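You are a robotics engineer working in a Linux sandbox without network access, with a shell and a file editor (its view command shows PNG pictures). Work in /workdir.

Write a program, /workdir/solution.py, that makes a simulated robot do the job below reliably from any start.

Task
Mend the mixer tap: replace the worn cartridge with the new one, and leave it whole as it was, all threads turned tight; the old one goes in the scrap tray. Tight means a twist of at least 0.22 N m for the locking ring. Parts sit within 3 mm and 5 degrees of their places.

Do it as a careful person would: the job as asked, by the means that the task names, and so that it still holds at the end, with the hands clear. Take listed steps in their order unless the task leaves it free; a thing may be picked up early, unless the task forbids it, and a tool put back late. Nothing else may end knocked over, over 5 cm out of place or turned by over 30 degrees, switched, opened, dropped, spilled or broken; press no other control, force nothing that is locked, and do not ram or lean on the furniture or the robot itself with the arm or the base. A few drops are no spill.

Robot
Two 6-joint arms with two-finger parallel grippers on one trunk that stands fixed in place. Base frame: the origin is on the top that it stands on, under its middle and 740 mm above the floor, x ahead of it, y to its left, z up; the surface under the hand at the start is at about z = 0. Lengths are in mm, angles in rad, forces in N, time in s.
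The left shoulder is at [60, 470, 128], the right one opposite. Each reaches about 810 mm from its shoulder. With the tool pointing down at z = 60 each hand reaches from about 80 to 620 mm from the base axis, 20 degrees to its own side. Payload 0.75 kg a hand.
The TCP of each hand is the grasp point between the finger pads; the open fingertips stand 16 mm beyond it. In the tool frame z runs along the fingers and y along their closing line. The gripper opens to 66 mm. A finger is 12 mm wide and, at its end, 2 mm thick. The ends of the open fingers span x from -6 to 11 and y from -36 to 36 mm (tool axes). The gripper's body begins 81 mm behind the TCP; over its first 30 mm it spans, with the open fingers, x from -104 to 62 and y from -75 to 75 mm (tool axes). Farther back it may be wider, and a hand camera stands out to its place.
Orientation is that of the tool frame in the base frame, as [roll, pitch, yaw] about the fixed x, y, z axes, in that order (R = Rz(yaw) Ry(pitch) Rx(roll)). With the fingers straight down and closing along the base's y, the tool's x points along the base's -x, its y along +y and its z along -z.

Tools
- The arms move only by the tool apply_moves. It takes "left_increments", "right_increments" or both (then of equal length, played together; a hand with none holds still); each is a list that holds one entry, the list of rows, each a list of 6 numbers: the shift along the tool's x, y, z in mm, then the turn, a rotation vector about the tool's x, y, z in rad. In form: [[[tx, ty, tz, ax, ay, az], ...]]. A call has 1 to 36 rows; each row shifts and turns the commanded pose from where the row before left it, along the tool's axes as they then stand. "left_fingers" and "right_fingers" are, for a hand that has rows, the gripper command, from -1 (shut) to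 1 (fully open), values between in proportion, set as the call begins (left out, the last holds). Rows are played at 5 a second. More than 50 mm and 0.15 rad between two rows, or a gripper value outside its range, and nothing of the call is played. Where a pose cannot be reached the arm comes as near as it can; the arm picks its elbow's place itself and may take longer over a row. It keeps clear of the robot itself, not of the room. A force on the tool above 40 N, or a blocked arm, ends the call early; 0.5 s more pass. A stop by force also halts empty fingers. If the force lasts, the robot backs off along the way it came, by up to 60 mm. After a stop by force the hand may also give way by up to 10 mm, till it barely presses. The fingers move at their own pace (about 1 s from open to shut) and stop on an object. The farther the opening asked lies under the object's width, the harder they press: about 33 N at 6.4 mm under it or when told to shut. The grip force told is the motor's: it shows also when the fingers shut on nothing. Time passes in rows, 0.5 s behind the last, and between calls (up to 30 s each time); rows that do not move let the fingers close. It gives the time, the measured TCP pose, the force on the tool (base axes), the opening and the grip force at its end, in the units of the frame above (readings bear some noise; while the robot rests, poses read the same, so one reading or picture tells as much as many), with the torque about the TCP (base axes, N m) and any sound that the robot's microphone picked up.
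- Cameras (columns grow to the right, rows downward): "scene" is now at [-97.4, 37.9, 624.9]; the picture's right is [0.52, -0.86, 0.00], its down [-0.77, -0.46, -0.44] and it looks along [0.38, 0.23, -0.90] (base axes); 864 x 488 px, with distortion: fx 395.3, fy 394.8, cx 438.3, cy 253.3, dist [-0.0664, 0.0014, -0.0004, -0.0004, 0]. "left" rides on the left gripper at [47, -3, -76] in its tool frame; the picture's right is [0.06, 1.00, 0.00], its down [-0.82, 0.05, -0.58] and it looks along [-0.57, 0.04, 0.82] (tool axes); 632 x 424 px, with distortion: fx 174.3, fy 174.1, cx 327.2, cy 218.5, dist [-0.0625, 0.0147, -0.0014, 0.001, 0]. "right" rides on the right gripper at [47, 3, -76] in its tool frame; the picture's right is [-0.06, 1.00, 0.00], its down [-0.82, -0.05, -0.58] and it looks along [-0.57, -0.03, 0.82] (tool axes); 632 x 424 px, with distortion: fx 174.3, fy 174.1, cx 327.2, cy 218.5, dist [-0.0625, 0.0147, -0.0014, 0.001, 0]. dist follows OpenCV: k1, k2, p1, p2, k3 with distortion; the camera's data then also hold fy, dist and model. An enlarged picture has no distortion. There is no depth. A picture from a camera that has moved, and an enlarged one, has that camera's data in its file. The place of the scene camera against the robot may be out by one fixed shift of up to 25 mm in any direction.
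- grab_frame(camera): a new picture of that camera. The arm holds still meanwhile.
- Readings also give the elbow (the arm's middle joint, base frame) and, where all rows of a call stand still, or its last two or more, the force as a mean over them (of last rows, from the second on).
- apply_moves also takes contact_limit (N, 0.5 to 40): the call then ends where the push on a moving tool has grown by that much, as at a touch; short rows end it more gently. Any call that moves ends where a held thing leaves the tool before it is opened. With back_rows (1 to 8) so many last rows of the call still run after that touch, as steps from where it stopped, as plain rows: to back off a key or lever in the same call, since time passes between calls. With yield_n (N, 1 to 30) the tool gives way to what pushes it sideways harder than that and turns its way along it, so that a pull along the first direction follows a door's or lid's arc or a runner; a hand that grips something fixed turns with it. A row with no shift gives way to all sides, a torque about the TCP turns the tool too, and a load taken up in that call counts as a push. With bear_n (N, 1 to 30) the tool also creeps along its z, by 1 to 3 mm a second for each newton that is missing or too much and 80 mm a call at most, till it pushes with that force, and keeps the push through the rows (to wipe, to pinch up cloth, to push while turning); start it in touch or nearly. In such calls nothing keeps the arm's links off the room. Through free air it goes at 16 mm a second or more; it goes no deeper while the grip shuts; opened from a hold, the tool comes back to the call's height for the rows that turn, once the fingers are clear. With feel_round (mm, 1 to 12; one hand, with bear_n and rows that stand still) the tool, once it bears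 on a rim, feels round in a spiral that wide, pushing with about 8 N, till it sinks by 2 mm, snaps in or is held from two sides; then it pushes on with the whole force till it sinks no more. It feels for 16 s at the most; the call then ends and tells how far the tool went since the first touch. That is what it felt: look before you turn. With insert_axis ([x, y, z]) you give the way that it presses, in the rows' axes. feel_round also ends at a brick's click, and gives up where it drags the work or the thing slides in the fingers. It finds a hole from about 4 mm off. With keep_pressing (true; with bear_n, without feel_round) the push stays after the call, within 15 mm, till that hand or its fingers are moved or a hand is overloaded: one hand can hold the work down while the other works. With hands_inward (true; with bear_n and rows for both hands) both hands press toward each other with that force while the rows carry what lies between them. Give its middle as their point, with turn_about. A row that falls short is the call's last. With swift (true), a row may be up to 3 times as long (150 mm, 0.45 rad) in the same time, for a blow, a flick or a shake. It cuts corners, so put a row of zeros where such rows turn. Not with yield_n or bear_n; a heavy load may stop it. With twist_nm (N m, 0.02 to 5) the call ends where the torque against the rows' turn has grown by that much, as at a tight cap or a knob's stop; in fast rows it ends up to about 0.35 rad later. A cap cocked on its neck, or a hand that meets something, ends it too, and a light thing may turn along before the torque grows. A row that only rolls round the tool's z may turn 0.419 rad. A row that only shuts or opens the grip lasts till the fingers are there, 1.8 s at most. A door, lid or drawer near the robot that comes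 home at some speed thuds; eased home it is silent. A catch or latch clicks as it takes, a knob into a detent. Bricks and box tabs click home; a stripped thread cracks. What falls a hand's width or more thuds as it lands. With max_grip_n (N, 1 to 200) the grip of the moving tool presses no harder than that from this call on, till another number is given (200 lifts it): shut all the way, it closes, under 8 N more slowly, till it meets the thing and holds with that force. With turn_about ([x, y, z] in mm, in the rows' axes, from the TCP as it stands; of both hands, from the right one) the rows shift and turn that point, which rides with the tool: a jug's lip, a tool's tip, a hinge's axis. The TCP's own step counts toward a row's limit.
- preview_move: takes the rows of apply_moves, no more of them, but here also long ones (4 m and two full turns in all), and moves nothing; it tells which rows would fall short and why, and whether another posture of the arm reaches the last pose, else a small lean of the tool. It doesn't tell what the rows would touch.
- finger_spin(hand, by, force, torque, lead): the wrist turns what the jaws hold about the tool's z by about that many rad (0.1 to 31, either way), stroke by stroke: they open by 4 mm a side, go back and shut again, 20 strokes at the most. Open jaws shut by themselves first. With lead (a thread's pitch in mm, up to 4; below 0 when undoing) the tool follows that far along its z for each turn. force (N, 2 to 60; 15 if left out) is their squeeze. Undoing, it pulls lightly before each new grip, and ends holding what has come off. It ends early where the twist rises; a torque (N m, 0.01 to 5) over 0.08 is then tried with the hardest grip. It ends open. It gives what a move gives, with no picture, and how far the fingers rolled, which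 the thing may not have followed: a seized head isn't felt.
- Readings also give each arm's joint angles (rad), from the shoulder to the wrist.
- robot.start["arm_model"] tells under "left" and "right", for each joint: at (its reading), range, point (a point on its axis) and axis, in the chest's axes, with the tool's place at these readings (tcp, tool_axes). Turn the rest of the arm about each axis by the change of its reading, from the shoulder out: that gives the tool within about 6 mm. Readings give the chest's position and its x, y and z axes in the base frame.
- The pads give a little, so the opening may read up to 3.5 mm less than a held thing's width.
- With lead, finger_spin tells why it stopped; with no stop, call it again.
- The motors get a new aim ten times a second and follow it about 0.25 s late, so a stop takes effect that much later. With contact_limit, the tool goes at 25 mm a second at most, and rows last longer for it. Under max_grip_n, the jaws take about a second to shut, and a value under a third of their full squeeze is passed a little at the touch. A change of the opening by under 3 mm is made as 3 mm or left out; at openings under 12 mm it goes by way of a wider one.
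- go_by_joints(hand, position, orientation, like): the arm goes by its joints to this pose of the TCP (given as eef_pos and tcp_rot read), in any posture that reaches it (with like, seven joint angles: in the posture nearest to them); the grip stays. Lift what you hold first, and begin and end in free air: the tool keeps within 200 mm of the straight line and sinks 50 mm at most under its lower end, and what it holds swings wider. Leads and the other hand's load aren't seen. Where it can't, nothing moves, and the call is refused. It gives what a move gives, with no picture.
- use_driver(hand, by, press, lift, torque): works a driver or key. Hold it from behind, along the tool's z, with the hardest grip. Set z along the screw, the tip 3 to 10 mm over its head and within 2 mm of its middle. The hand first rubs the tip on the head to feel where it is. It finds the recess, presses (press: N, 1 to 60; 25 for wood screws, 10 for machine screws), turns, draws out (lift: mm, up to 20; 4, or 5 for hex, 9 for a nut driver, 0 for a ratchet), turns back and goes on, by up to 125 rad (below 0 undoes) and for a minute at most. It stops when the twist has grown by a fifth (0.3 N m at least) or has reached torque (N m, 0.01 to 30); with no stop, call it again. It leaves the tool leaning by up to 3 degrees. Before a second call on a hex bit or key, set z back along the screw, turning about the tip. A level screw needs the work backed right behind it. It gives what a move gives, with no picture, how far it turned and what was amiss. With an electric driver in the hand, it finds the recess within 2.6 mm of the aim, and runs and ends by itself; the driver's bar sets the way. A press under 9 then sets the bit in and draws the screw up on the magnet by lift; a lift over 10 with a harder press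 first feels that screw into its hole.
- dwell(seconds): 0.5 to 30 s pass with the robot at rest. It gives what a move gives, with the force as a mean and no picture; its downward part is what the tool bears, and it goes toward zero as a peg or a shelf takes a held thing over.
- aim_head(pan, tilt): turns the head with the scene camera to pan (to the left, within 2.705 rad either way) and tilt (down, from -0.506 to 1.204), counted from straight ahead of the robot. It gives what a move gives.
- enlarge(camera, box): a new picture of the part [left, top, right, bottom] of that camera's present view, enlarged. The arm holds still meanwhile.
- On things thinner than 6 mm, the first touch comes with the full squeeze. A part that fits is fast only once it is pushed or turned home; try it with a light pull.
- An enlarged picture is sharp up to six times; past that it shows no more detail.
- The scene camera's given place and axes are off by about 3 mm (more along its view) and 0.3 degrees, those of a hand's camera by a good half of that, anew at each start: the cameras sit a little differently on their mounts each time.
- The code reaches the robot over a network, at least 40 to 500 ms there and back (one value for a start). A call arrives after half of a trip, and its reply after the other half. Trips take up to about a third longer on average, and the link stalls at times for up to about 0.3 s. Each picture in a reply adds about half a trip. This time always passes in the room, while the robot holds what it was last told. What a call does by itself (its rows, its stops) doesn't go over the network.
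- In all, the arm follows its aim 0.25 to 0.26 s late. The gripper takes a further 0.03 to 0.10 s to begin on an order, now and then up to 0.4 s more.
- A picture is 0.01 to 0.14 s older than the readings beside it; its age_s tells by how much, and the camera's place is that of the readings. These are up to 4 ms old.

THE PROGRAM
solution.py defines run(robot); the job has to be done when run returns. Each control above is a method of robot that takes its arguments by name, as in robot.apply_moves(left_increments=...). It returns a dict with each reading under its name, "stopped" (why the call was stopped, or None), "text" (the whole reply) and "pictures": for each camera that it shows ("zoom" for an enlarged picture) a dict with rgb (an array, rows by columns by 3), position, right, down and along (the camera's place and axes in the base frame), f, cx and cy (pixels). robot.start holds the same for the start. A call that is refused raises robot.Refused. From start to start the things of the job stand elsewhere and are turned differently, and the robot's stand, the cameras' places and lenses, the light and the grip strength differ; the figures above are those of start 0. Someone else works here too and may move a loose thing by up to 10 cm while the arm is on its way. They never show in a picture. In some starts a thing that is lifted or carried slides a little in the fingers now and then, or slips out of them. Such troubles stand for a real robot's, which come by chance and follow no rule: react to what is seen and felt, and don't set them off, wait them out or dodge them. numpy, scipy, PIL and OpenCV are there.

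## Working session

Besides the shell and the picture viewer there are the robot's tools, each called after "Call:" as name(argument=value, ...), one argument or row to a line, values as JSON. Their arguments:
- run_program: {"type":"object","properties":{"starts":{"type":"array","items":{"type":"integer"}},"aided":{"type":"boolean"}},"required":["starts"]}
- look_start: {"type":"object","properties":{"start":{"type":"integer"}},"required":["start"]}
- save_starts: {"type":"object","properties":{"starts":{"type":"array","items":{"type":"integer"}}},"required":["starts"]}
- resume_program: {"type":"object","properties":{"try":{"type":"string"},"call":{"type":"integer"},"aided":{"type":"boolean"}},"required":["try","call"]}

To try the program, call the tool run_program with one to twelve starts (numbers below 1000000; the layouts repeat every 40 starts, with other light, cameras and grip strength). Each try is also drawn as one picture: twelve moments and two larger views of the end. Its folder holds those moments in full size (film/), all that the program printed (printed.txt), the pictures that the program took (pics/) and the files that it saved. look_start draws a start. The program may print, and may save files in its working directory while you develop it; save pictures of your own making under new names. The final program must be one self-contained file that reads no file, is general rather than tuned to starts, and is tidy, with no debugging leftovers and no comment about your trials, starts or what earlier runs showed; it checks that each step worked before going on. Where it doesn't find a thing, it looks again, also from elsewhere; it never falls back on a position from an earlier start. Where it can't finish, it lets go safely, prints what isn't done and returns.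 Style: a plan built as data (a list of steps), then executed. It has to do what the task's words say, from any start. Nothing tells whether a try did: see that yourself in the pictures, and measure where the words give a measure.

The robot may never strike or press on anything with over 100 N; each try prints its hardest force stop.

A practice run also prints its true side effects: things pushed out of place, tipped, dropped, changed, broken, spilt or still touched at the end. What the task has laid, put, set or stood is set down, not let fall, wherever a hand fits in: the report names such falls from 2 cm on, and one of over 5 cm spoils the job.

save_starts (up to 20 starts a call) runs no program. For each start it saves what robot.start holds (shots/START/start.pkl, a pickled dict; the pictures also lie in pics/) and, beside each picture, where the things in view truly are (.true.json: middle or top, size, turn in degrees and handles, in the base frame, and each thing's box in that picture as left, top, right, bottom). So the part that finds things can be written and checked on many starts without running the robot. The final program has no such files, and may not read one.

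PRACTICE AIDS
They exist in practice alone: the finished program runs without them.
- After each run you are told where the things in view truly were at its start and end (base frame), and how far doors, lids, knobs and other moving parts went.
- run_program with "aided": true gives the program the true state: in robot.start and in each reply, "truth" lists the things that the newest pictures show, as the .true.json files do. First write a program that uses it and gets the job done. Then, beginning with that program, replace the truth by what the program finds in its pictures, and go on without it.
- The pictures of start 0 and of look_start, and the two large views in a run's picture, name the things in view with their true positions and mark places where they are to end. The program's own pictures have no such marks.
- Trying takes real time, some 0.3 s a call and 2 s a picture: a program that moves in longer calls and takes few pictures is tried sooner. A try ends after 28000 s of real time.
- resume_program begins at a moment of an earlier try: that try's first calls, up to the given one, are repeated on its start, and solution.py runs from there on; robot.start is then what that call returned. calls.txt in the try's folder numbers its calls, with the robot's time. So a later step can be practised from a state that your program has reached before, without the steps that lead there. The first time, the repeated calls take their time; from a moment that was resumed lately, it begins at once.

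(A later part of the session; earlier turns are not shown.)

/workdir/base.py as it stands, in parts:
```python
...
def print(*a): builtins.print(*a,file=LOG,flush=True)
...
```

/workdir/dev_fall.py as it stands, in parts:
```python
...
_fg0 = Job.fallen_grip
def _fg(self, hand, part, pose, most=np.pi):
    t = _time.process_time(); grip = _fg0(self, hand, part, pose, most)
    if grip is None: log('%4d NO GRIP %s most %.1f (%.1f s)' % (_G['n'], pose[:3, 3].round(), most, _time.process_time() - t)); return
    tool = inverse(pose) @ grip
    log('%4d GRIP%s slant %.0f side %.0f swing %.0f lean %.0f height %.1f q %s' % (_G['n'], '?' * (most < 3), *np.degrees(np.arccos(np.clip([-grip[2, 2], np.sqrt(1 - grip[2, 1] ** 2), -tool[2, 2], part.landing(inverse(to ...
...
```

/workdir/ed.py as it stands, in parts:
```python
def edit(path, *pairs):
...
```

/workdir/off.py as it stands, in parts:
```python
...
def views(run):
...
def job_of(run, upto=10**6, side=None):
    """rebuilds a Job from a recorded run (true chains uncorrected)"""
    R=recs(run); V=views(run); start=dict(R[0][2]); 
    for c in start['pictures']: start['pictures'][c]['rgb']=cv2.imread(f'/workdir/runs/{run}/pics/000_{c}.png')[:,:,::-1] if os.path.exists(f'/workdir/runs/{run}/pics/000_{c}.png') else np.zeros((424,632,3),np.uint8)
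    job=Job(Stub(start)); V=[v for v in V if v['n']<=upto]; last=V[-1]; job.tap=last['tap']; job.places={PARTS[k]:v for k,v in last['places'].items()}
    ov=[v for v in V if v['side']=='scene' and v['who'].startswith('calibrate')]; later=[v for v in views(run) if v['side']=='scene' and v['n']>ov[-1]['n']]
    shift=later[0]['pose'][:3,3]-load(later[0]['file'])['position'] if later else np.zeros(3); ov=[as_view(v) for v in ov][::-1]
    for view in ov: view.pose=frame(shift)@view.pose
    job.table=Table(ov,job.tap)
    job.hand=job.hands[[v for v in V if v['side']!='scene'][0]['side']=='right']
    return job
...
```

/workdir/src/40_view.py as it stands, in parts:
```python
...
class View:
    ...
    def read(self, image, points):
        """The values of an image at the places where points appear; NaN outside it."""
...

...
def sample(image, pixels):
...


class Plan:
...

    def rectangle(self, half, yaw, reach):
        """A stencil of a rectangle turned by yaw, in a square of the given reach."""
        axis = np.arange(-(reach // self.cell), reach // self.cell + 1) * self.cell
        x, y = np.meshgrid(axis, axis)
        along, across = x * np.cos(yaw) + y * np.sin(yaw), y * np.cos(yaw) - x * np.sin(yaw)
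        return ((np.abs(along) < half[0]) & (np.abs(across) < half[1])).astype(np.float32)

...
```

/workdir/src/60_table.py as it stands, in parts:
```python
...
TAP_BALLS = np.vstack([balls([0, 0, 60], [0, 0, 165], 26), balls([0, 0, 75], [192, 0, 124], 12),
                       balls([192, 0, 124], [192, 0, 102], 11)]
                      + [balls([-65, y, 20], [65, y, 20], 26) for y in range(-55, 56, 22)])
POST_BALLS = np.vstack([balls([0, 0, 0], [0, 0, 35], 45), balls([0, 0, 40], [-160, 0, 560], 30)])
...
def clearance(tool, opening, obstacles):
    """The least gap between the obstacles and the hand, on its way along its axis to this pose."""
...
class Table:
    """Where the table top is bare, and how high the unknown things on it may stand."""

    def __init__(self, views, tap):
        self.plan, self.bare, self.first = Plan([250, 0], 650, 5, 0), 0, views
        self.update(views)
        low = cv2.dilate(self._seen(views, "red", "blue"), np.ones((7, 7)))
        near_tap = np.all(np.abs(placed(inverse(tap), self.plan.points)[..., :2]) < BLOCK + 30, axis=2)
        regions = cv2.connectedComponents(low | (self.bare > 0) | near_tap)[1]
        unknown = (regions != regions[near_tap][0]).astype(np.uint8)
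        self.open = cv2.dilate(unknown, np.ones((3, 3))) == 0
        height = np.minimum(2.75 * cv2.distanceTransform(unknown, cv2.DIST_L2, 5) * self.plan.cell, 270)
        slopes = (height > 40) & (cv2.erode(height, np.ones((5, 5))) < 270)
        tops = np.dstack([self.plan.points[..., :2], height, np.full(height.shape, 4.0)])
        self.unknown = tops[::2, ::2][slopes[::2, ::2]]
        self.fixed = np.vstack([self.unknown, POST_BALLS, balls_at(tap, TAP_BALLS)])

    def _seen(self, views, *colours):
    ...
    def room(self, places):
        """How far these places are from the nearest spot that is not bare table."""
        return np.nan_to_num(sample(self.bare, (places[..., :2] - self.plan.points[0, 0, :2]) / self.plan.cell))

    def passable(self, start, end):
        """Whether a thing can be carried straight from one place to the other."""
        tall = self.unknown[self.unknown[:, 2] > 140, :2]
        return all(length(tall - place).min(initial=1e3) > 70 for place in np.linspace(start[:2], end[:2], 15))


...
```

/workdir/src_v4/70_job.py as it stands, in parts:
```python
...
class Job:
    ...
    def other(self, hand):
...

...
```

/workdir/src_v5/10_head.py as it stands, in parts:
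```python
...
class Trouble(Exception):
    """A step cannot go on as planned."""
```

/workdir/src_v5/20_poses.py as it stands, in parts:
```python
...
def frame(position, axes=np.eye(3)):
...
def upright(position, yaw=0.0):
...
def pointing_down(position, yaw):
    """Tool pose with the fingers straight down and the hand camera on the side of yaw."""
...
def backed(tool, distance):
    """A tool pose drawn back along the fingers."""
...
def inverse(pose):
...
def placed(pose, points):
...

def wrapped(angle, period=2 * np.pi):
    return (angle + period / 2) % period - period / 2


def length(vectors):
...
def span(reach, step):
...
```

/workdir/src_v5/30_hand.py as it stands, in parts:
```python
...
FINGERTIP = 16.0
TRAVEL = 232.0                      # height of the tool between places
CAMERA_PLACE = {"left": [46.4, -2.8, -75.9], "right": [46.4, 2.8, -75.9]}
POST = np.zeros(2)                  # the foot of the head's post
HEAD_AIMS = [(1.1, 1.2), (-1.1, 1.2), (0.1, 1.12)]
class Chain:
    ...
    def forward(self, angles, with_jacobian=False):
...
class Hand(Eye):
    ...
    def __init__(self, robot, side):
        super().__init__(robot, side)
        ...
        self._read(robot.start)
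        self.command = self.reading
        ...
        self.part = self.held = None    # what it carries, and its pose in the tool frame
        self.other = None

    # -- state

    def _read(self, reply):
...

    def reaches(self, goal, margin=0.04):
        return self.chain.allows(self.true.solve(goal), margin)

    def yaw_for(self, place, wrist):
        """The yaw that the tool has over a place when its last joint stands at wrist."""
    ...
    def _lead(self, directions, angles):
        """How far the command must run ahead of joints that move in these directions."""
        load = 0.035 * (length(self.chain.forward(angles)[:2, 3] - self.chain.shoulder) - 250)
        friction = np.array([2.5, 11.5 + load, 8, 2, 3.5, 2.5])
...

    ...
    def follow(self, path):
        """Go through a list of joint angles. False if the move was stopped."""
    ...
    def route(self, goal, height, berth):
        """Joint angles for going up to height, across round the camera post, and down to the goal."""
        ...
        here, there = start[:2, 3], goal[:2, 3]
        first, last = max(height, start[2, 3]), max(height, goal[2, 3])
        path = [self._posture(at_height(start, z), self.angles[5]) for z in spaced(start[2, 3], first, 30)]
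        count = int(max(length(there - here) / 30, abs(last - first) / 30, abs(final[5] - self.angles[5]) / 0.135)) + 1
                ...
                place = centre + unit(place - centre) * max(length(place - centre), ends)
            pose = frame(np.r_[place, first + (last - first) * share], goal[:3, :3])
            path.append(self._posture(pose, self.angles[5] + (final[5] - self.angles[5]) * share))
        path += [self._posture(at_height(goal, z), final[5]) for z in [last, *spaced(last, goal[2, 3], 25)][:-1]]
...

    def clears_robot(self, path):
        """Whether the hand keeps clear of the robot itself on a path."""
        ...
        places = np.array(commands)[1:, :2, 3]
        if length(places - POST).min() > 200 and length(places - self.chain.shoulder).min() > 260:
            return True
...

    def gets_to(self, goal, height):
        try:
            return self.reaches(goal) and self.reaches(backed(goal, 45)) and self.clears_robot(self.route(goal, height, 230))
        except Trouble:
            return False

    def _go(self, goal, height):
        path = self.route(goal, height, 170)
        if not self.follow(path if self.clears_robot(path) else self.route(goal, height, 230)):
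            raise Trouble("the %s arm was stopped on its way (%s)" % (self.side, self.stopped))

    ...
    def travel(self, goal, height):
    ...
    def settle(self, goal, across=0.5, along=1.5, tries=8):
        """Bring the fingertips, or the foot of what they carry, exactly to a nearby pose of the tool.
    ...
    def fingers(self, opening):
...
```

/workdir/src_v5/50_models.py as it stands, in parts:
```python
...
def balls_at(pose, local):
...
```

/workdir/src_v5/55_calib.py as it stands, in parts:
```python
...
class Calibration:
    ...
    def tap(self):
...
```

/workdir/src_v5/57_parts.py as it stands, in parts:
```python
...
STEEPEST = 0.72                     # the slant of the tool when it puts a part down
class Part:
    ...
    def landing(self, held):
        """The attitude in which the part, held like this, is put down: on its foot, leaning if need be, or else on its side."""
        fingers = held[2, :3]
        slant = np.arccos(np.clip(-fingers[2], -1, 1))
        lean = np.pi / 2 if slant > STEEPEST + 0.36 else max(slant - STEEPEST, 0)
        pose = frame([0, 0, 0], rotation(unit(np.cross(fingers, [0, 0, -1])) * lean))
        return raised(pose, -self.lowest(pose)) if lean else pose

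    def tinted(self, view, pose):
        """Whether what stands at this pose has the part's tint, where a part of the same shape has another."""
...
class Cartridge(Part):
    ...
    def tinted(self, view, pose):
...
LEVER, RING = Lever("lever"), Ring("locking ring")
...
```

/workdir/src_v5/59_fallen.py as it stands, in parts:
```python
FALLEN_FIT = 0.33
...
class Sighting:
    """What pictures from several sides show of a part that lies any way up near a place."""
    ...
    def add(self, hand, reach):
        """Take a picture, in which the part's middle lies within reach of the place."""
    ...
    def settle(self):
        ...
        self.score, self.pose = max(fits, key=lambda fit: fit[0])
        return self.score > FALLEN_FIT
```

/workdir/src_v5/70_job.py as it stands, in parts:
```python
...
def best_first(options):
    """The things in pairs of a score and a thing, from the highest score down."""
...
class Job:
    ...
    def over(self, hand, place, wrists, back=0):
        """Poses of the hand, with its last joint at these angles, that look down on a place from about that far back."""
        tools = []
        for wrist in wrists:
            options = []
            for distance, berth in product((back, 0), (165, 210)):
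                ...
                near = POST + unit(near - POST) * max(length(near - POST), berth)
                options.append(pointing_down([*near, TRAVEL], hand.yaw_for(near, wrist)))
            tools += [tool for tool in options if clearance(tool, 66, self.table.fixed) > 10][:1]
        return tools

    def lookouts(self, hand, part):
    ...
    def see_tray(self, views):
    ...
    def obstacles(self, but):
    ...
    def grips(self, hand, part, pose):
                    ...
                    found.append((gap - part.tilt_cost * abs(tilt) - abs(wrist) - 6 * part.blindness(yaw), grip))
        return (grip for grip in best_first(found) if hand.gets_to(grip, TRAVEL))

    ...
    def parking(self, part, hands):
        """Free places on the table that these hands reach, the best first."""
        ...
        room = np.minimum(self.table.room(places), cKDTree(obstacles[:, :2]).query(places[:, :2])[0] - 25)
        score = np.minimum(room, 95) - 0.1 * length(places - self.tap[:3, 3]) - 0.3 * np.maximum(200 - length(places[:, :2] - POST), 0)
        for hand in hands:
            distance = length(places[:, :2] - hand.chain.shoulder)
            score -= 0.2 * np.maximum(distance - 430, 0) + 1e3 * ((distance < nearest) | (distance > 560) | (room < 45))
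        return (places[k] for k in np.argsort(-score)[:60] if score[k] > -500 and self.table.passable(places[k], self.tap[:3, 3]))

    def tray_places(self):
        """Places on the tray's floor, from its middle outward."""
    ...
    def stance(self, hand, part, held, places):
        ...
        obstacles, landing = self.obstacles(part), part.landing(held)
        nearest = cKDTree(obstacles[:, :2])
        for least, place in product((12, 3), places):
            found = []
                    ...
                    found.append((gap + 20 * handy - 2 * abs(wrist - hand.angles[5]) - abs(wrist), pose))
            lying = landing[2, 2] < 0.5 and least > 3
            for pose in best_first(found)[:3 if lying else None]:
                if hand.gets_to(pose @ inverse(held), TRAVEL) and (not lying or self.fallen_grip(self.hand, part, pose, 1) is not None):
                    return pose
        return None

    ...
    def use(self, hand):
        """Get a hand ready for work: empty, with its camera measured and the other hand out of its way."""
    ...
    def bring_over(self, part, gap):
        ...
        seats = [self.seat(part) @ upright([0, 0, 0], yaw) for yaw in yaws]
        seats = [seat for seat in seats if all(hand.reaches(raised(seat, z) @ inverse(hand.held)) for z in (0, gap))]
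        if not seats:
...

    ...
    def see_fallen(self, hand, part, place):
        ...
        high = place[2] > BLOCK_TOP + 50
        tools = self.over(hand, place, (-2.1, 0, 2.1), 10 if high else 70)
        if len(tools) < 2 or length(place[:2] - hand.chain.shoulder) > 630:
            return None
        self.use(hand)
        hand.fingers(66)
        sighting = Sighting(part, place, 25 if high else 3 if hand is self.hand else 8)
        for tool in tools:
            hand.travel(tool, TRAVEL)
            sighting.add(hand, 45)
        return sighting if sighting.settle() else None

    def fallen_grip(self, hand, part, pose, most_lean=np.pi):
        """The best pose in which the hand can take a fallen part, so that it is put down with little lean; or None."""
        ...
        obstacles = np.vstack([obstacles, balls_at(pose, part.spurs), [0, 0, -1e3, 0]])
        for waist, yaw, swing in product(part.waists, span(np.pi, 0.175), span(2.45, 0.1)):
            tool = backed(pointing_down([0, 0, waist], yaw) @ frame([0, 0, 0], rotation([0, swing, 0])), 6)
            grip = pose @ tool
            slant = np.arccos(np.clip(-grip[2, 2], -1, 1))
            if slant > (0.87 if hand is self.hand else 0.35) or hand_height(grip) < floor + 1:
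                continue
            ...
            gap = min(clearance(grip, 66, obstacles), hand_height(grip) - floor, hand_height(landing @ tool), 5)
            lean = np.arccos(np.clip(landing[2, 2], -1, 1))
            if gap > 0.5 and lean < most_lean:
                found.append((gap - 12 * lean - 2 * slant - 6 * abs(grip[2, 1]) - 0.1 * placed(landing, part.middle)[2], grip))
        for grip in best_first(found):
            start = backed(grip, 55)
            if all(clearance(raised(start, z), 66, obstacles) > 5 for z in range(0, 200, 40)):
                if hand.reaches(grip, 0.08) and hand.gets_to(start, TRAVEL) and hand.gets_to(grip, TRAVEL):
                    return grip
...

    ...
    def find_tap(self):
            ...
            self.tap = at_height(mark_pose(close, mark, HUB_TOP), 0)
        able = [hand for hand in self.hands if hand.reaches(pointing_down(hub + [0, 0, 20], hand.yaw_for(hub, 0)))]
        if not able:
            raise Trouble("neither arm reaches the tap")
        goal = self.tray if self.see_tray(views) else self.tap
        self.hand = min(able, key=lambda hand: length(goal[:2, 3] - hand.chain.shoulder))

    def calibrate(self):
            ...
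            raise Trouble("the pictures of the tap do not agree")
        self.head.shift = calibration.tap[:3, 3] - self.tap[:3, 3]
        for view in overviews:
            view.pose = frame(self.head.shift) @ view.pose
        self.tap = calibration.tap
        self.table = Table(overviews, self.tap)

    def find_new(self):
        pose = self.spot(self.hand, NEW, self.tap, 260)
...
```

```bash
cd /workdir && python3 - <<'E'
from ed import edit
edit('src/30_hand.py',
("""TRAVEL = 232.0                      # height of the tool between places
""","""TRAVEL = 232.0                      # height of the tool between places
REACH = 530.0                       # how far from its shoulder a hand can point straight down over the tap
"""),
("""        self.other = None

""","""        self.other = None
        self.hurdle = lambda place: 0   # how much higher than usual a place has to be passed

"""),
("""    def reaches(self, goal, margin=0.04):
""","""    def distance(self, places):
        return length(places[..., :2] - self.chain.shoulder)

    def reaches(self, goal, margin=0.04):
"""),
("""        load = 0.035 * (length(self.chain.forward(angles)[:2, 3] - self.chain.shoulder) - 250)""","""        load = 0.035 * (self.distance(self.chain.forward(angles)[:3, 3]) - 250)"""),
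("""        first, last = max(height, start[2, 3]), max(height, goal[2, 3])
""","""        first, last = (max(height + self.hurdle(end[:2, 3]), end[2, 3]) for end in (start, goal))
"""),
("""            pose = frame(np.r_[place, first + (last - first) * share], goal[:3, :3])
""","""            pose = frame(np.r_[place, max(first + (last - first) * share, height + self.hurdle(place))], goal[:3, :3])
"""),
("""length(places - self.chain.shoulder).min() > 260""","""self.distance(places).min() > 260"""),
("""    def gets_to(self, goal, height):
        try:
            return self.reaches(goal) and self.reaches(backed(goal, 45)) and self.clears_robot(self.route(goal, height, 230))
        except Trouble:
            return False

    def _go(self, goal, height):
        path = self.route(goal, height, 170)
        if not self.follow(path if self.clears_robot(path) else self.route(goal, height, 230)):
""","""    def way_to(self, goal, height=TRAVEL):
        \"\"\"A route that keeps clear of the robot itself, or None.\"\"\"
        try:
            return next(filter(self.clears_robot, (self.route(goal, height, berth) for berth in (170, 230))), None)
        except Trouble:
            return None

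    def gets_to(self, goal):
        return self.reaches(goal) and self.reaches(backed(goal, 45)) and self.way_to(goal) is not None

    def _go(self, goal, height):
        if not self.follow(self.way_to(goal, height) or self.route(goal, height, 230)):
"""))
edit('src/60_table.py',
("""        unknown = (regions != regions[near_tap][0]).astype(np.uint8)
        self.open = cv2.dilate(unknown, np.ones((3, 3))) == 0
""","""        unknown = (regions != regions[near_tap][0]).astype(np.uint8)
        unknown = cv2.morphologyEx(unknown, cv2.MORPH_CLOSE, cv2.getStructuringElement(cv2.MORPH_ELLIPSE, (17, 17)))
        self.open = cv2.dilate(unknown, np.ones((3, 3))) == 0
"""),
("""        self.unknown = tops[::2, ::2][slopes[::2, ::2]]
        self.fixed = np.vstack([self.unknown, POST_BALLS, balls_at(tap, TAP_BALLS)])
""","""        self.fixed = np.vstack([tops[::2, ::2][slopes[::2, ::2]], POST_BALLS, balls_at(tap, TAP_BALLS)])
        self.from_tall = cv2.distanceTransform((height < 200).astype(np.uint8), cv2.DIST_L2, 5) * self.plan.cell
"""),
("""        return np.nan_to_num(sample(self.bare, (places[..., :2] - self.plan.points[0, 0, :2]) / self.plan.cell))

    def passable(self, start, end):
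        \"\"\"Whether a thing can be carried straight from one place to the other.\"\"\"
        tall = self.unknown[self.unknown[:, 2] > 140, :2]
        return all(length(tall - place).min(initial=1e3) > 70 for place in np.linspace(start[:2], end[:2], 15))
""","""        return self.plan.read(self.bare, places)

    def hurdle(self, places):
        \"\"\"How much higher than usual the hand has to pass these places.\"\"\"
        return np.clip(2.4 * (168 - self.plan.read(self.from_tall, places)), 0, 105)
"""))
edit('src/40_view.py',
("""    def rectangle(self, half, yaw, reach):
""","""    def read(self, image, places):
        cells = np.clip(((places[..., :2] - self.points[0, 0, :2]) / self.cell).round().astype(int), 0, len(image) - 1)
        return image[cells[..., 1], cells[..., 0]]

    def rectangle(self, half, yaw, reach):
"""))
edit('src/57_parts.py',
("""        \"\"\"The attitude in which the part, held like this, is put down: on its foot, leaning if need be, or else on its side.\"\"\"
""","""        \"\"\"The attitude in which the part, held like this, is put down: on its foot, leaning if need be, on its side or top.\"\"\"
"""),
("""        lean = np.pi / 2 if slant > STEEPEST + 0.36 else max(slant - STEEPEST, 0)
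""","""        lean = np.pi if slant > 2.45 else np.pi / 2 if slant > STEEPEST + 0.36 else max(slant - STEEPEST, 0)
"""))
edit('src/59_fallen.py',
("""        return self.score > FALLEN_FIT""","""        return self.score > FALLEN_FIT and (self.pose[2, 2] < 0.9 or self.part.tinted(self.matches[-1].view, self.pose))"""))
edit('src/70_job.py',
("""        \"\"\"Poses of the hand, with its last joint at these angles, that look down on a place from about that far back.\"\"\"
        tools = []
        for wrist in wrists:
""","""        \"\"\"Poses that the hand can go to, with its last joint at these angles, to look down on a place from about that far back.\"\"\"
        for wrist in wrists:
"""),
("""                options.append(pointing_down([*near, TRAVEL], hand.yaw_for(near, wrist)))
            tools += [tool for tool in options if clearance(tool, 66, self.table.fixed) > 10][:1]
        return tools
""","""                options.append(pointing_down([*near, TRAVEL + self.table.hurdle(near)], hand.yaw_for(near, wrist)))
            options.sort(key=lambda tool: tool[2, 3] > TRAVEL + 40)
            yield from islice((tool for tool in options if clearance(tool, 66, self.table.fixed) > 10 and hand.way_to(tool)), 1)
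"""),
("if hand.gets_to(grip, TRAVEL))","if hand.gets_to(grip))"),
("""        score = np.minimum(room, 95) - 0.1 * length(places - self.tap[:3, 3]) - 0.3 * np.maximum(200 - length(places[:, :2] - POST), 0)
        for hand in hands:
            distance = length(places[:, :2] - hand.chain.shoulder)
            score -= 0.2 * np.maximum(distance - 430, 0) + 1e3 * ((distance < nearest) | (distance > 560) | (room < 45))
        return (places[k] for k in np.argsort(-score)[:60] if score[k] > -500 and self.table.passable(places[k], self.tap[:3, 3]))
""","""        score = np.minimum(room, 95) - 0.1 * length(places - self.tap[:3, 3]) - 0.3 * np.maximum(200 - length(places[:, :2] - POST), 0)
        score -= 0.5 * self.table.hurdle(places) + 0.2 * self.table.hurdle((places + self.tap[:3, 3]) / 2)
        for distance in (hand.distance(places) for hand in hands):
            score -= 0.2 * np.maximum(distance - 430, 0) + np.maximum(nearest - distance, 0)
            score -= 1e3 * ((distance < 220) | (distance > 565) | (room < 45))
        return [places[k] for k in np.argsort(-score)[:60] if score[k] > -500]
"""),
("""            lying = landing[2, 2] < 0.5 and least > 3
            for pose in best_first(found)[:3 if lying else None]:
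                if hand.gets_to(pose @ inverse(held), TRAVEL) and (not lying or self.fallen_grip(self.hand, part, pose, 1) is not None):
                    return pose
""","""            lying = lean > 1 and least > 3      # it has to be taken up again, in a better grip
            for pose in best_first(found)[:3 if lying else None]:
                if hand.gets_to(pose @ inverse(held)) and (not lying or self.fallen_grip(self.hand, part, pose, lean - 0.5) is not None):
                    return pose
"""),
("""        nearest = cKDTree(obstacles[:, :2])
""","""        nearest, lean = cKDTree(obstacles[:, :2]), lean_of(landing)
"""),
("for z in (0, gap))]","for z in (0, gap / 2))]"),
("""        tools = self.over(hand, place, (-2.1, 0, 2.1), 10 if high else 70)
        if len(tools) < 2 or length(place[:2] - hand.chain.shoulder) > 630:
            return None
        self.use(hand)
        hand.fingers(66)
        sighting = Sighting(part, place, 25 if high else 3 if hand is self.hand else 8)
        for tool in tools:
            hand.travel(tool, TRAVEL)
            sighting.add(hand, 45)
        return sighting if sighting.settle() else None
""","""        if hand.distance(place) > 620:
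            return None
        self.use(hand)
        hand.fingers(66)
        sighting = Sighting(part, place, 25 if high else 3 if hand is self.hand else 8)
        for tool in self.over(hand, place, (-2.1, 0, 2.1), 10 if high else 70):
            hand.travel(tool, TRAVEL)
            sighting.add(hand, 45)
        return sighting if len(sighting.matches) > 1 and sighting.settle() else None
"""),
("fallen_grip(self, hand, part, pose, most_lean=np.pi)","fallen_grip(self, hand, part, pose, most_lean=4.0)"),
("span(2.45, 0.1)","span(3.15, 0.1)"),
("""            slant = np.arccos(np.clip(-grip[2, 2], -1, 1))
            if slant > (0.87""","""            slant = np.pi - lean_of(grip)
            if slant > (0.87"""),
("""            lean = np.arccos(np.clip(landing[2, 2], -1, 1))
            if gap > 0.5 and lean < most_lean:
                found.append((gap - 12 * lean - 2 * slant - 6 * abs(grip[2, 1]) - 0.1 * placed(landing, part.middle)[2], grip))
""","""            lean, cramped = lean_of(landing), max(260 - hand.distance(backed(grip, 150)[:3, 3]), 0)
            if gap > 0.5 and lean < most_lean:
                awkward = 2 * slant + 6 * abs(grip[2, 1]) + 0.3 * cramped + 0.1 * placed(landing, part.middle)[2]
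                found.append((gap - 12 * lean - awkward, grip))
"""),
("hand.gets_to(start, TRAVEL) and hand.gets_to(grip, TRAVEL)","hand.gets_to(start) and hand.gets_to(grip)"),
("""        able = [hand for hand in self.hands if hand.reaches(pointing_down(hub + [0, 0, 20], hand.yaw_for(hub, 0)))]
        if not able:
            raise Trouble("neither arm reaches the tap")
        goal = self.tray if self.see_tray(views) else self.tap
        self.hand = min(able, key=lambda hand: length(goal[:2, 3] - hand.chain.shoulder))
""","""        able = [hand for hand in self.hands if hand.distance(hub) <= max(REACH + 20, hand.other.distance(hub))]
        goal = self.tray if self.see_tray(views) else self.tap
        self.hand = min(able, key=lambda hand: hand.distance(goal[:3, 3]))
"""),
("""        self.head.shift = calibration.tap[:3, 3] - self.tap[:3, 3]
""","""        if hand.distance(calibration.tap[:3, 3]) > max(REACH, hand.other.distance(calibration.tap[:3, 3])):
            self.hand = hand.other
            raise Trouble("the tap is too far for the %s arm" % hand.side)
        self.head.shift = calibration.tap[:3, 3] - self.tap[:3, 3]
"""),
("""        self.table = Table(overviews, self.tap)
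""","""        self.table = Table(overviews, self.tap)
        hand.hurdle = hand.other.hurdle = self.table.hurdle
"""))
edit('src/20_poses.py',
("""def wrapped(""","""def lean_of(pose):
    return np.arccos(np.clip(pose[2, 2], -1, 1))


def wrapped("""))
edit('dev_fall.py',("most=np.pi","most=4.0"))
edit('off.py',("    job.hand=job.hands[[v","    for h in job.hands: h.hurdle=job.table.hurdle\n    job.hand=job.hands[[v"))
E
grep -n "gets_to\|passable\|table.unknown" src/*.py | cut -c1-160
cat > t1.py <<'E'
from off import *
ims=[]
for run in ('028_start99','028_start98','027_start173','028_start174','027_start170','028_start179','028_start175','027_start172'):
    job=job_of(run,40); t=job.table
    lf=[v['truth'].get('leaflet') for v in views(run) if 'leaflet' in v['truth']][0]
    H=t.hurdle(t.plan.points)
    c=cv2.applyColorMap((H/105*255).astype(np.uint8),cv2.COLORMAP_JET); c[H==0]=255; c[(t.bare==0)]//=2; c=cv2.resize(c,None,fx=1.5,fy=1.5,interpolation=0)
    P=lambda p:((np.array(p)[...,:2]-t.plan.points[0,0,:2])/5*1.5).astype(np.int32)
    cv2.polylines(c,[P(placed(upright(lf['centre'],np.radians(lf['yaw'])),[[210,96,0],[-210,96,0],[-210,-96,0],[210,-96,0]]))],True,(0,255,0),1)
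    cv2.circle(c,P(job.tap[:3,3]).tolist(),4,(0,0,0),-1)
    job.head.survey=lambda: t.first
    for hands,col in (([job.hand],(255,0,255)),(job.hands,(0,160,0))):
        for p in job.parking(LEVER,hands)[:12]: cv2.circle(c,P(p).tolist(),2,col,-1)
    print(run,t.hurdle(job.tap[:3,3]),t.hurdle(job.hand.home[:3,3]))
    ims.append(c.transpose(1,0,2)[::-1,::-1])
cv2.imwrite('v/h.png',np.vstack([np.hstack(ims[k:k+4]) for k in (0,4)]))
E
python3 t1.py
```

```text
src/30_hand.py:296:    def gets_to(self, goal):
src/70_job.py:159:        return (grip for grip in best_first(found) if hand.gets_to(grip))
src/70_job.py:205:                if hand.gets_to(pose @ inverse(held)) and (not lying or self.fallen_grip(self.hand, part, pose, lean - 0.5) is not None):
src/70_job.py:505:                if hand.reaches(grip, 0.08) and hand.gets_to(start) and hand.gets_to(grip):
028_start99 0.0 0.0
028_start98 0.0 0.0
027_start173 0.0 0.0
028_start174 0.0 0.0
027_start170 0.0 0.0
028_start179 0.0 0.0
028_start175 0.0 0.0
027_start172 0.0 0.0
```

View /workdir/v/h.png

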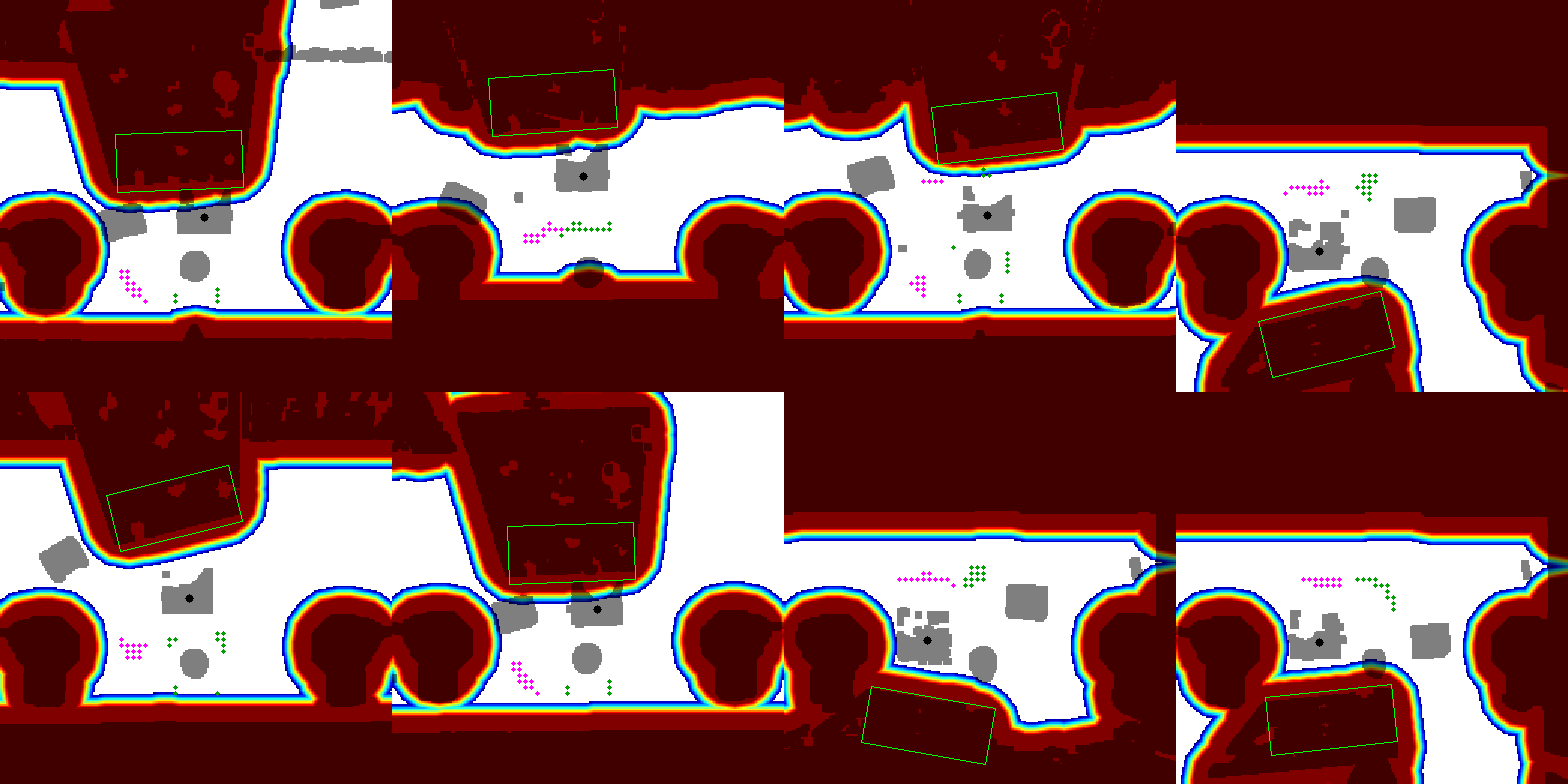

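```bash
cd /workdir && python3 - <<'E'
from ed import edit
edit('src/60_table.py',
("def __init__(self, views, tap):","def __init__(self, views, tap, hands):"),
("""        self.from_tall = cv2.distanceTransform((height < 200).astype(np.uint8), cv2.DIST_L2, 5) * self.plan.cell
""","""        arms = np.min([hand.distance(self.plan.points) for hand in hands], axis=0) < 190
        self.from_tall = cv2.distanceTransform(((height < 200) | arms).astype(np.uint8), cv2.DIST_L2, 5) * self.plan.cell
"""))
edit('src/70_job.py',("Table(overviews, self.tap)","Table(overviews, self.tap, self.hands)"))
edit('off.py',("Table(ov,job.tap)","Table(ov,job.tap,job.hands)"))
E
python3 t1.py >/dev/null; ./build.sh dev_tail.py dev_fall.py; du -sh runs; df -h /workdir | tail -1
```

```text
2252 solution.py
1.6G	runs
/dev/vda        252G  3.3G   78G   5% /
```

View /workdir/v/h.png

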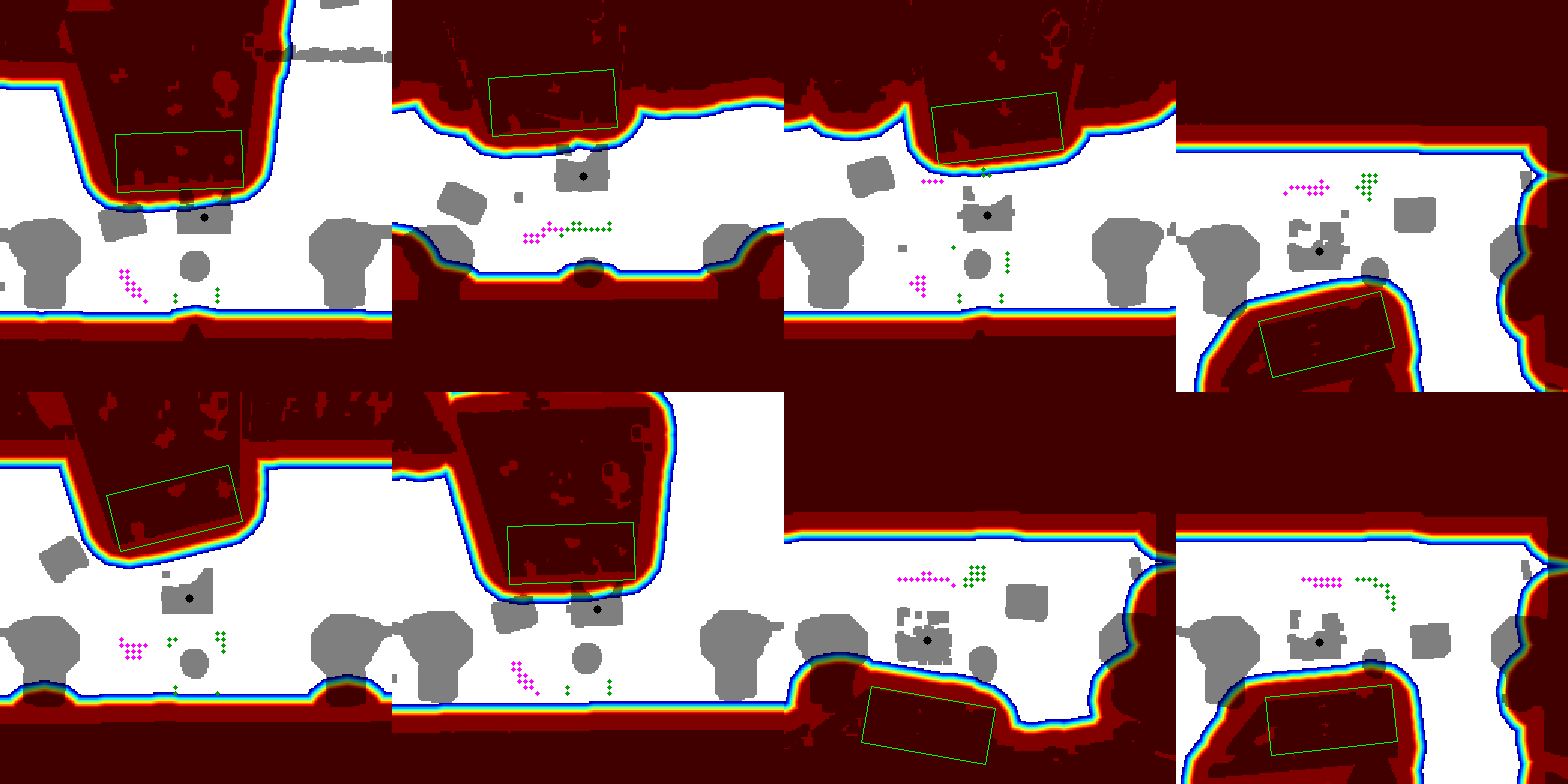

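Call:
run_program(
  starts=[178,56,82,95,96,121,122,132],
  aided=true,
)

```text
start 178: the program ran to its end; ended at 328 s after 263 calls; force stops 0; side effects: mx cartridge is still touched; picture: runs/031_start178/film.png
truly, at the start (base frame, mm): new cartridge middle [240.0, 222.0, 34.0], turned 131.0 degrees; locking ring middle [320.0, 20.0, 141.0], turned -90.0 degrees; tap lever middle [320.0, 58.0, 177.0], turned -90.0 degrees; tray top [224.0, 399.0, 4.0], turned -115.0 degrees; scrap tray middle [224.0, 399.0, 13.0], turned -115.0 degrees; leaflet middle [563.0, 120.0, 133.0], turned -86.0 degrees
truly, at the end (base frame, mm): new cartridge middle [192.0, 245.0, 77.0], turned 70.0 degrees; locking ring middle [363.0, 330.0, 12.0], turned 56.0 degrees; tap lever middle [145.0, 190.0, 23.0], turned -92.0 degrees; worn cartridge middle [232.0, 402.0, 38.0], turned -45.0 degrees; tray top [224.0, 399.0, 4.0], turned -115.0 degrees; scrap tray middle [224.0, 399.0, 13.0], turned -115.0 degrees; leaflet middle [563.0, 120.0, 133.0], turned -86.0 degrees; shelf stud box middle [110.0, 670.0, 14.0], turned -172.0 degrees
Trouble: the new cartridge slipped out.
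             ~~~~~~~~~~~~~~~~^^^^^^^^^^^^^^^^^^^^^^^^^^^^^^^^^^^
  File "solution.py", line 2251, in _fg
    log('%4d GRIP%s slant %.0f side %.0f swing %.0f lean %.0f height %.1f q %s' % (_G['n'], '?' * (most < 3), *np.degrees(np.arccos(np.clip([-grip[2, 2], np.sqrt(1 - grip[2, 1] ** 2), -tool[2, 2], part.landing(inverse(tool))[2, 2]], -1, 1))), hand_height(grip) - part.lowest(pose), hand.true.solve(grip))); return grip
                                                                                            ~~~~^~~~~~~~~~~~
TypeError: can't multiply sequence by non-int of type 'numpy.bool'

calls 263 clock 327.8 real 259 MB 367

start 56: the program ran to its end; ended at 911 s after 582 calls; force stops 0; side effects: none; picture: runs/031_start56/film.png
truly, at the start (base frame, mm): new cartridge middle [9.0, 281.0, 34.0], turned 69.0 degrees; locking ring middle [170.0, -30.0, 141.0], turned -90.0 degrees; tap lever middle [170.0, 8.0, 177.0], turned -90.0 degrees; tray top [160.0, 239.0, 4.0], turned -97.0 degrees; scrap tray middle [160.0, 239.0, 13.0], turned -97.0 degrees
truly, at the end (base frame, mm): new cartridge middle [9.0, 281.0, 34.0], turned 69.0 degrees; locking ring middle [317.0, 297.0, 12.0], turned 86.0 degrees; tap lever middle [-83.0, 229.0, 23.0], turned -91.0 degrees; worn cartridge middle [183.0, -33.0, 163.0], turned -86.0 degrees; tray top [160.0, 239.0, 4.0], turned -97.0 degrees; scrap tray middle [160.0, 239.0, 13.0], turned -97.0 degrees
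Trouble: the worn cartridge slipped out.
Trouble: the worn cartridge has fallen where it cannot be seen or reached.
Trouble: the worn cartridge has fallen where it cannot be seen or reached.
Trouble: the worn cartridge has fallen where it cannot be seen or reached.
Not done: pull the worn cartridge out and put it in the scrap tray; put the new cartridge in; screw the locking ring tight; push the lever on; take the hands away.
calls 582 clock 910.6 real 679 MB 390

start 82: the program ran to its end; ended at 490 s after 401 calls; force stops 0; side effects: none; picture: runs/031_start82/film.png
truly, at the start (base frame, mm): new cartridge middle [186.0, 109.0, 34.0], turned -157.0 degrees; locking ring middle [320.0, 20.0, 141.0], turned -90.0 degrees; tap lever middle [320.0, 58.0, 177.0], turned -90.0 degrees; tray top [257.0, 315.0, 4.0], turned 1.0 degrees; scrap tray middle [257.0, 315.0, 13.0], turned 1.0 degrees; leaflet middle [578.0, 78.0, 133.0], turned -77.0 degrees
truly, at the end (base frame, mm): locking ring middle [320.0, 20.0, 141.0], turned 174.0 degrees; tap lever middle [320.0, 58.0, 177.0], turned -90.0 degrees; worn cartridge middle [252.0, 321.0, 38.0], turned 34.0 degrees; tray top [257.0, 315.0, 4.0], turned 1.0 degrees; scrap tray middle [257.0, 315.0, 13.0], turned 1.0 degrees; shelf stud box middle [110.0, 670.0, 14.0], turned -172.0 degrees
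The tap is mended.
calls 401 clock 489.8 real 410 MB 237

start 95: the program ran to its end; ended at 751 s after 355 calls; force stops 0; side effects: none; picture: runs/031_start95/film.png
truly, at the start (base frame, mm): new cartridge middle [165.0, 11.0, 34.0], turned 34.0 degrees; locking ring middle [80.0, 180.0, 141.0], turned 90.0 degrees; tap lever middle [80.0, 142.0, 177.0], turned 90.0 degrees; tray top [192.0, -138.0, 4.0], turned 87.0 degrees; shelf stud box middle [290.0, -470.0, 14.0], turned 8.0 degrees
truly, at the end (base frame, mm): new cartridge middle [172.0, 3.0, 34.0], turned 44.0 degrees; locking ring middle [80.0, 180.0, 141.0], turned 90.0 degrees; tap lever middle [89.0, -97.0, 16.0], turned 103.0 degrees; worn cartridge middle [80.0, 180.0, 146.0], turned 90.0 degrees; tray top [192.0, -138.0, 4.0], turned 87.0 degrees; shelf stud box middle [290.0, -470.0, 14.0], turned 8.0 degrees
Trouble: the lever slipped out.
Trouble: the lever has fallen where it cannot be seen or reached.
Trouble: the lever has fallen where it cannot be seen or reached.
Trouble: the lever is no longer where it was seen.
Not done: pull the lever off and put it aside; unscrew the locking ring and put it aside; pull the worn cartridge out and put it in the scrap tray; put the new cartridge in; screw the locking ring tight; push the lever on; take the hands away.
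calls 355 clock 751.1 real 616 MB 294

start 96: the program ran to its end; ended at 342 s after 214 calls; force stops 8, the hardest at 57 N; side effects: mx worn is still touched; picture: runs/031_start96/film.png
truly, at the start (base frame, mm): new cartridge middle [9.0, 281.0, 34.0], turned 69.0 degrees; locking ring middle [170.0, -30.0, 141.0], turned -90.0 degrees; tap lever middle [170.0, 8.0, 177.0], turned -90.0 degrees; tray top [160.0, 239.0, 4.0], turned -97.0 degrees; scrap tray middle [160.0, 239.0, 13.0], turned -97.0 degrees
truly, at the end (base frame, mm): new cartridge middle [9.0, 281.0, 34.0], turned 69.0 degrees; locking ring middle [295.0, 445.0, 285.0], turned -22.0 degrees; tap lever middle [-41.0, 188.0, 23.0], turned 177.0 degrees; worn cartridge middle [294.0, 444.0, 290.0], turned -165.0 degrees; tray top [160.0, 239.0, 4.0], turned -97.0 degrees; scrap tray middle [160.0, 239.0, 13.0], turned -97.0 degrees
Trouble: the left hand is not where it should be.
Trouble: the left arm was stopped on its way (stopped in row 15 (left hand): the force on the tool passed its limit at 47 N (the readings are from after the stop); the commanded pose is now the measured one).
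Trouble: the left arm was stopped on its way (stopped in row 17 (left hand): the force on the tool passed its limit at 46 N (the readings are from after the stop); the commanded pose is now the measured one).
Trouble: the left arm was stopped on its way (stopped in row 15 (left hand): the force on the tool passed its limit at 46 N (the readings are from after the stop); the commanded pose is now the measured one).
Trouble: the left arm was stopped on its way (stopped in row 17 (left hand): the force on the tool passed its limit at 46 N (the readings are from after the stop); the commanded pose is now the measured one).
Trouble: the left arm was stopped on its way (stopped in row 15 (left hand): the force on the tool passed its limit at 44 N (the readings are from after the stop); the commanded pose is now the measured one).
Trouble: the left arm was stopped on its way (stopped in row 17 (left hand): the force on the tool passed its limit at 40 N (the readings are from after the stop); the commanded pose is now the measured one).
Trouble: the left arm was stopped on its way (stopped in row 19 (left hand): the force on the tool passed its limit at 57 N (the readings are from after the stop); the commanded pose is now the measured one).
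Not done: unscrew the locking ring and put it aside; pull the worn cartridge out and put it in the scrap tray; put the new cartridge in; screw the locking ring tight; push the lever on; take the hands away.
calls 214 clock 341.8 real 345 MB 273

start 121: the program ran to its end; ended at 516 s after 463 calls; force stops 0; side effects: none; picture: runs/031_start121/film.png
truly, at the start (base frame, mm): new cartridge middle [260.0, -45.0, 34.0], turned 21.0 degrees; locking ring middle [130.0, 130.0, 141.0], turned 90.0 degrees; tap lever middle [130.0, 92.0, 177.0], turned 90.0 degrees; tray top [115.0, -262.0, 4.0], turned 89.0 degrees; shelf stud box middle [340.0, -520.0, 14.0], turned 8.0 degrees; scrap tray middle [115.0, -262.0, 13.0], turned 89.0 degrees
truly, at the end (base frame, mm): new cartridge middle [129.0, 130.0, 146.0], turned 90.0 degrees; locking ring middle [130.0, 130.0, 141.0], turned -6.0 degrees; tap lever middle [130.0, 92.0, 177.0], turned 90.0 degrees; worn cartridge middle [121.0, -269.0, 38.0], turned -173.0 degrees; tray top [115.0, -262.0, 4.0], turned 89.0 degrees; shelf stud box middle [340.0, -520.0, 14.0], turned 8.0 degrees; scrap tray middle [115.0, -262.0, 13.0], turned 89.0 degrees
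The tap is mended.
calls 463 clock 515.8 real 450 MB 233

start 122: the program ran to its end; ended at 354 s after 296 calls; force stops 0; side effects: mx cartridge is still touched; picture: runs/031_start122/film.png
truly, at the start (base frame, mm): new cartridge middle [186.0, 109.0, 34.0], turned -157.0 degrees; locking ring middle [320.0, 20.0, 141.0], turned -90.0 degrees; tap lever middle [320.0, 58.0, 177.0], turned -90.0 degrees; tray top [257.0, 315.0, 4.0], turned 1.0 degrees; scrap tray middle [257.0, 315.0, 13.0], turned 1.0 degrees; leaflet middle [578.0, 78.0, 133.0], turned -77.0 degrees
truly, at the end (base frame, mm): new cartridge middle [125.0, 72.0, 77.0], turned 123.0 degrees; locking ring middle [432.0, 374.0, 12.0], turned 86.0 degrees; tap lever middle [89.0, 241.0, 23.0], turned -52.0 degrees; worn cartridge middle [248.0, 314.0, 38.0], turned 29.0 degrees; scrap tray middle [257.0, 315.0, 13.0], turned 1.0 degrees; leaflet middle [578.0, 78.0, 133.0], turned -77.0 degrees
Trouble: the new cartridge slipped out.
             ~~~~~~~~~~~~~~~~^^^^^^^^^^^^^^^^^^^^^^^^^^^^^^^^^^^
  File "solution.py", line 2251, in _fg
    log('%4d GRIP%s slant %.0f side %.0f swing %.0f lean %.0f height %.1f q %s' % (_G['n'], '?' * (most < 3), *np.degrees(np.arccos(np.clip([-grip[2, 2], np.sqrt(1 - grip[2, 1] ** 2), -tool[2, 2], part.landing(inverse(tool))[2, 2]], -1, 1))), hand_height(grip) - part.lowest(pose), hand.true.solve(grip))); return grip
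                                                                                            ~~~~^~~~~~~~~~~~
TypeError: can't multiply sequence by non-int of type 'numpy.bool'

calls 296 clock 353.6 real 283 MB 364

start 132: the program ran to its end; ended at 662 s after 487 calls; force stops 0; side effects: none; picture: runs/031_start132/film.png
truly, at the start (base frame, mm): new cartridge middle [163.0, 41.0, 34.0], turned 60.0 degrees; locking ring middle [80.0, 180.0, 141.0], turned 90.0 degrees; tap lever middle [80.0, 142.0, 177.0], turned 90.0 degrees; tray top [79.0, -175.0, 4.0], turned 92.0 degrees; shelf stud box middle [290.0, -470.0, 14.0], turned 8.0 degrees
truly, at the end (base frame, mm): new cartridge middle [81.0, 180.0, 146.0], turned 91.0 degrees; locking ring middle [80.0, 180.0, 141.0], turned 27.0 degrees; tap lever middle [80.0, 142.0, 177.0], turned 90.0 degrees; worn cartridge middle [77.0, -177.0, 38.0], turned -115.0 degrees; tray top [79.0, -175.0, 4.0], turned 92.0 degrees; shelf stud box middle [290.0, -470.0, 14.0], turned 8.0 degrees
The tap is mended.
calls 487 clock 662.0 real 552 MB 233
```

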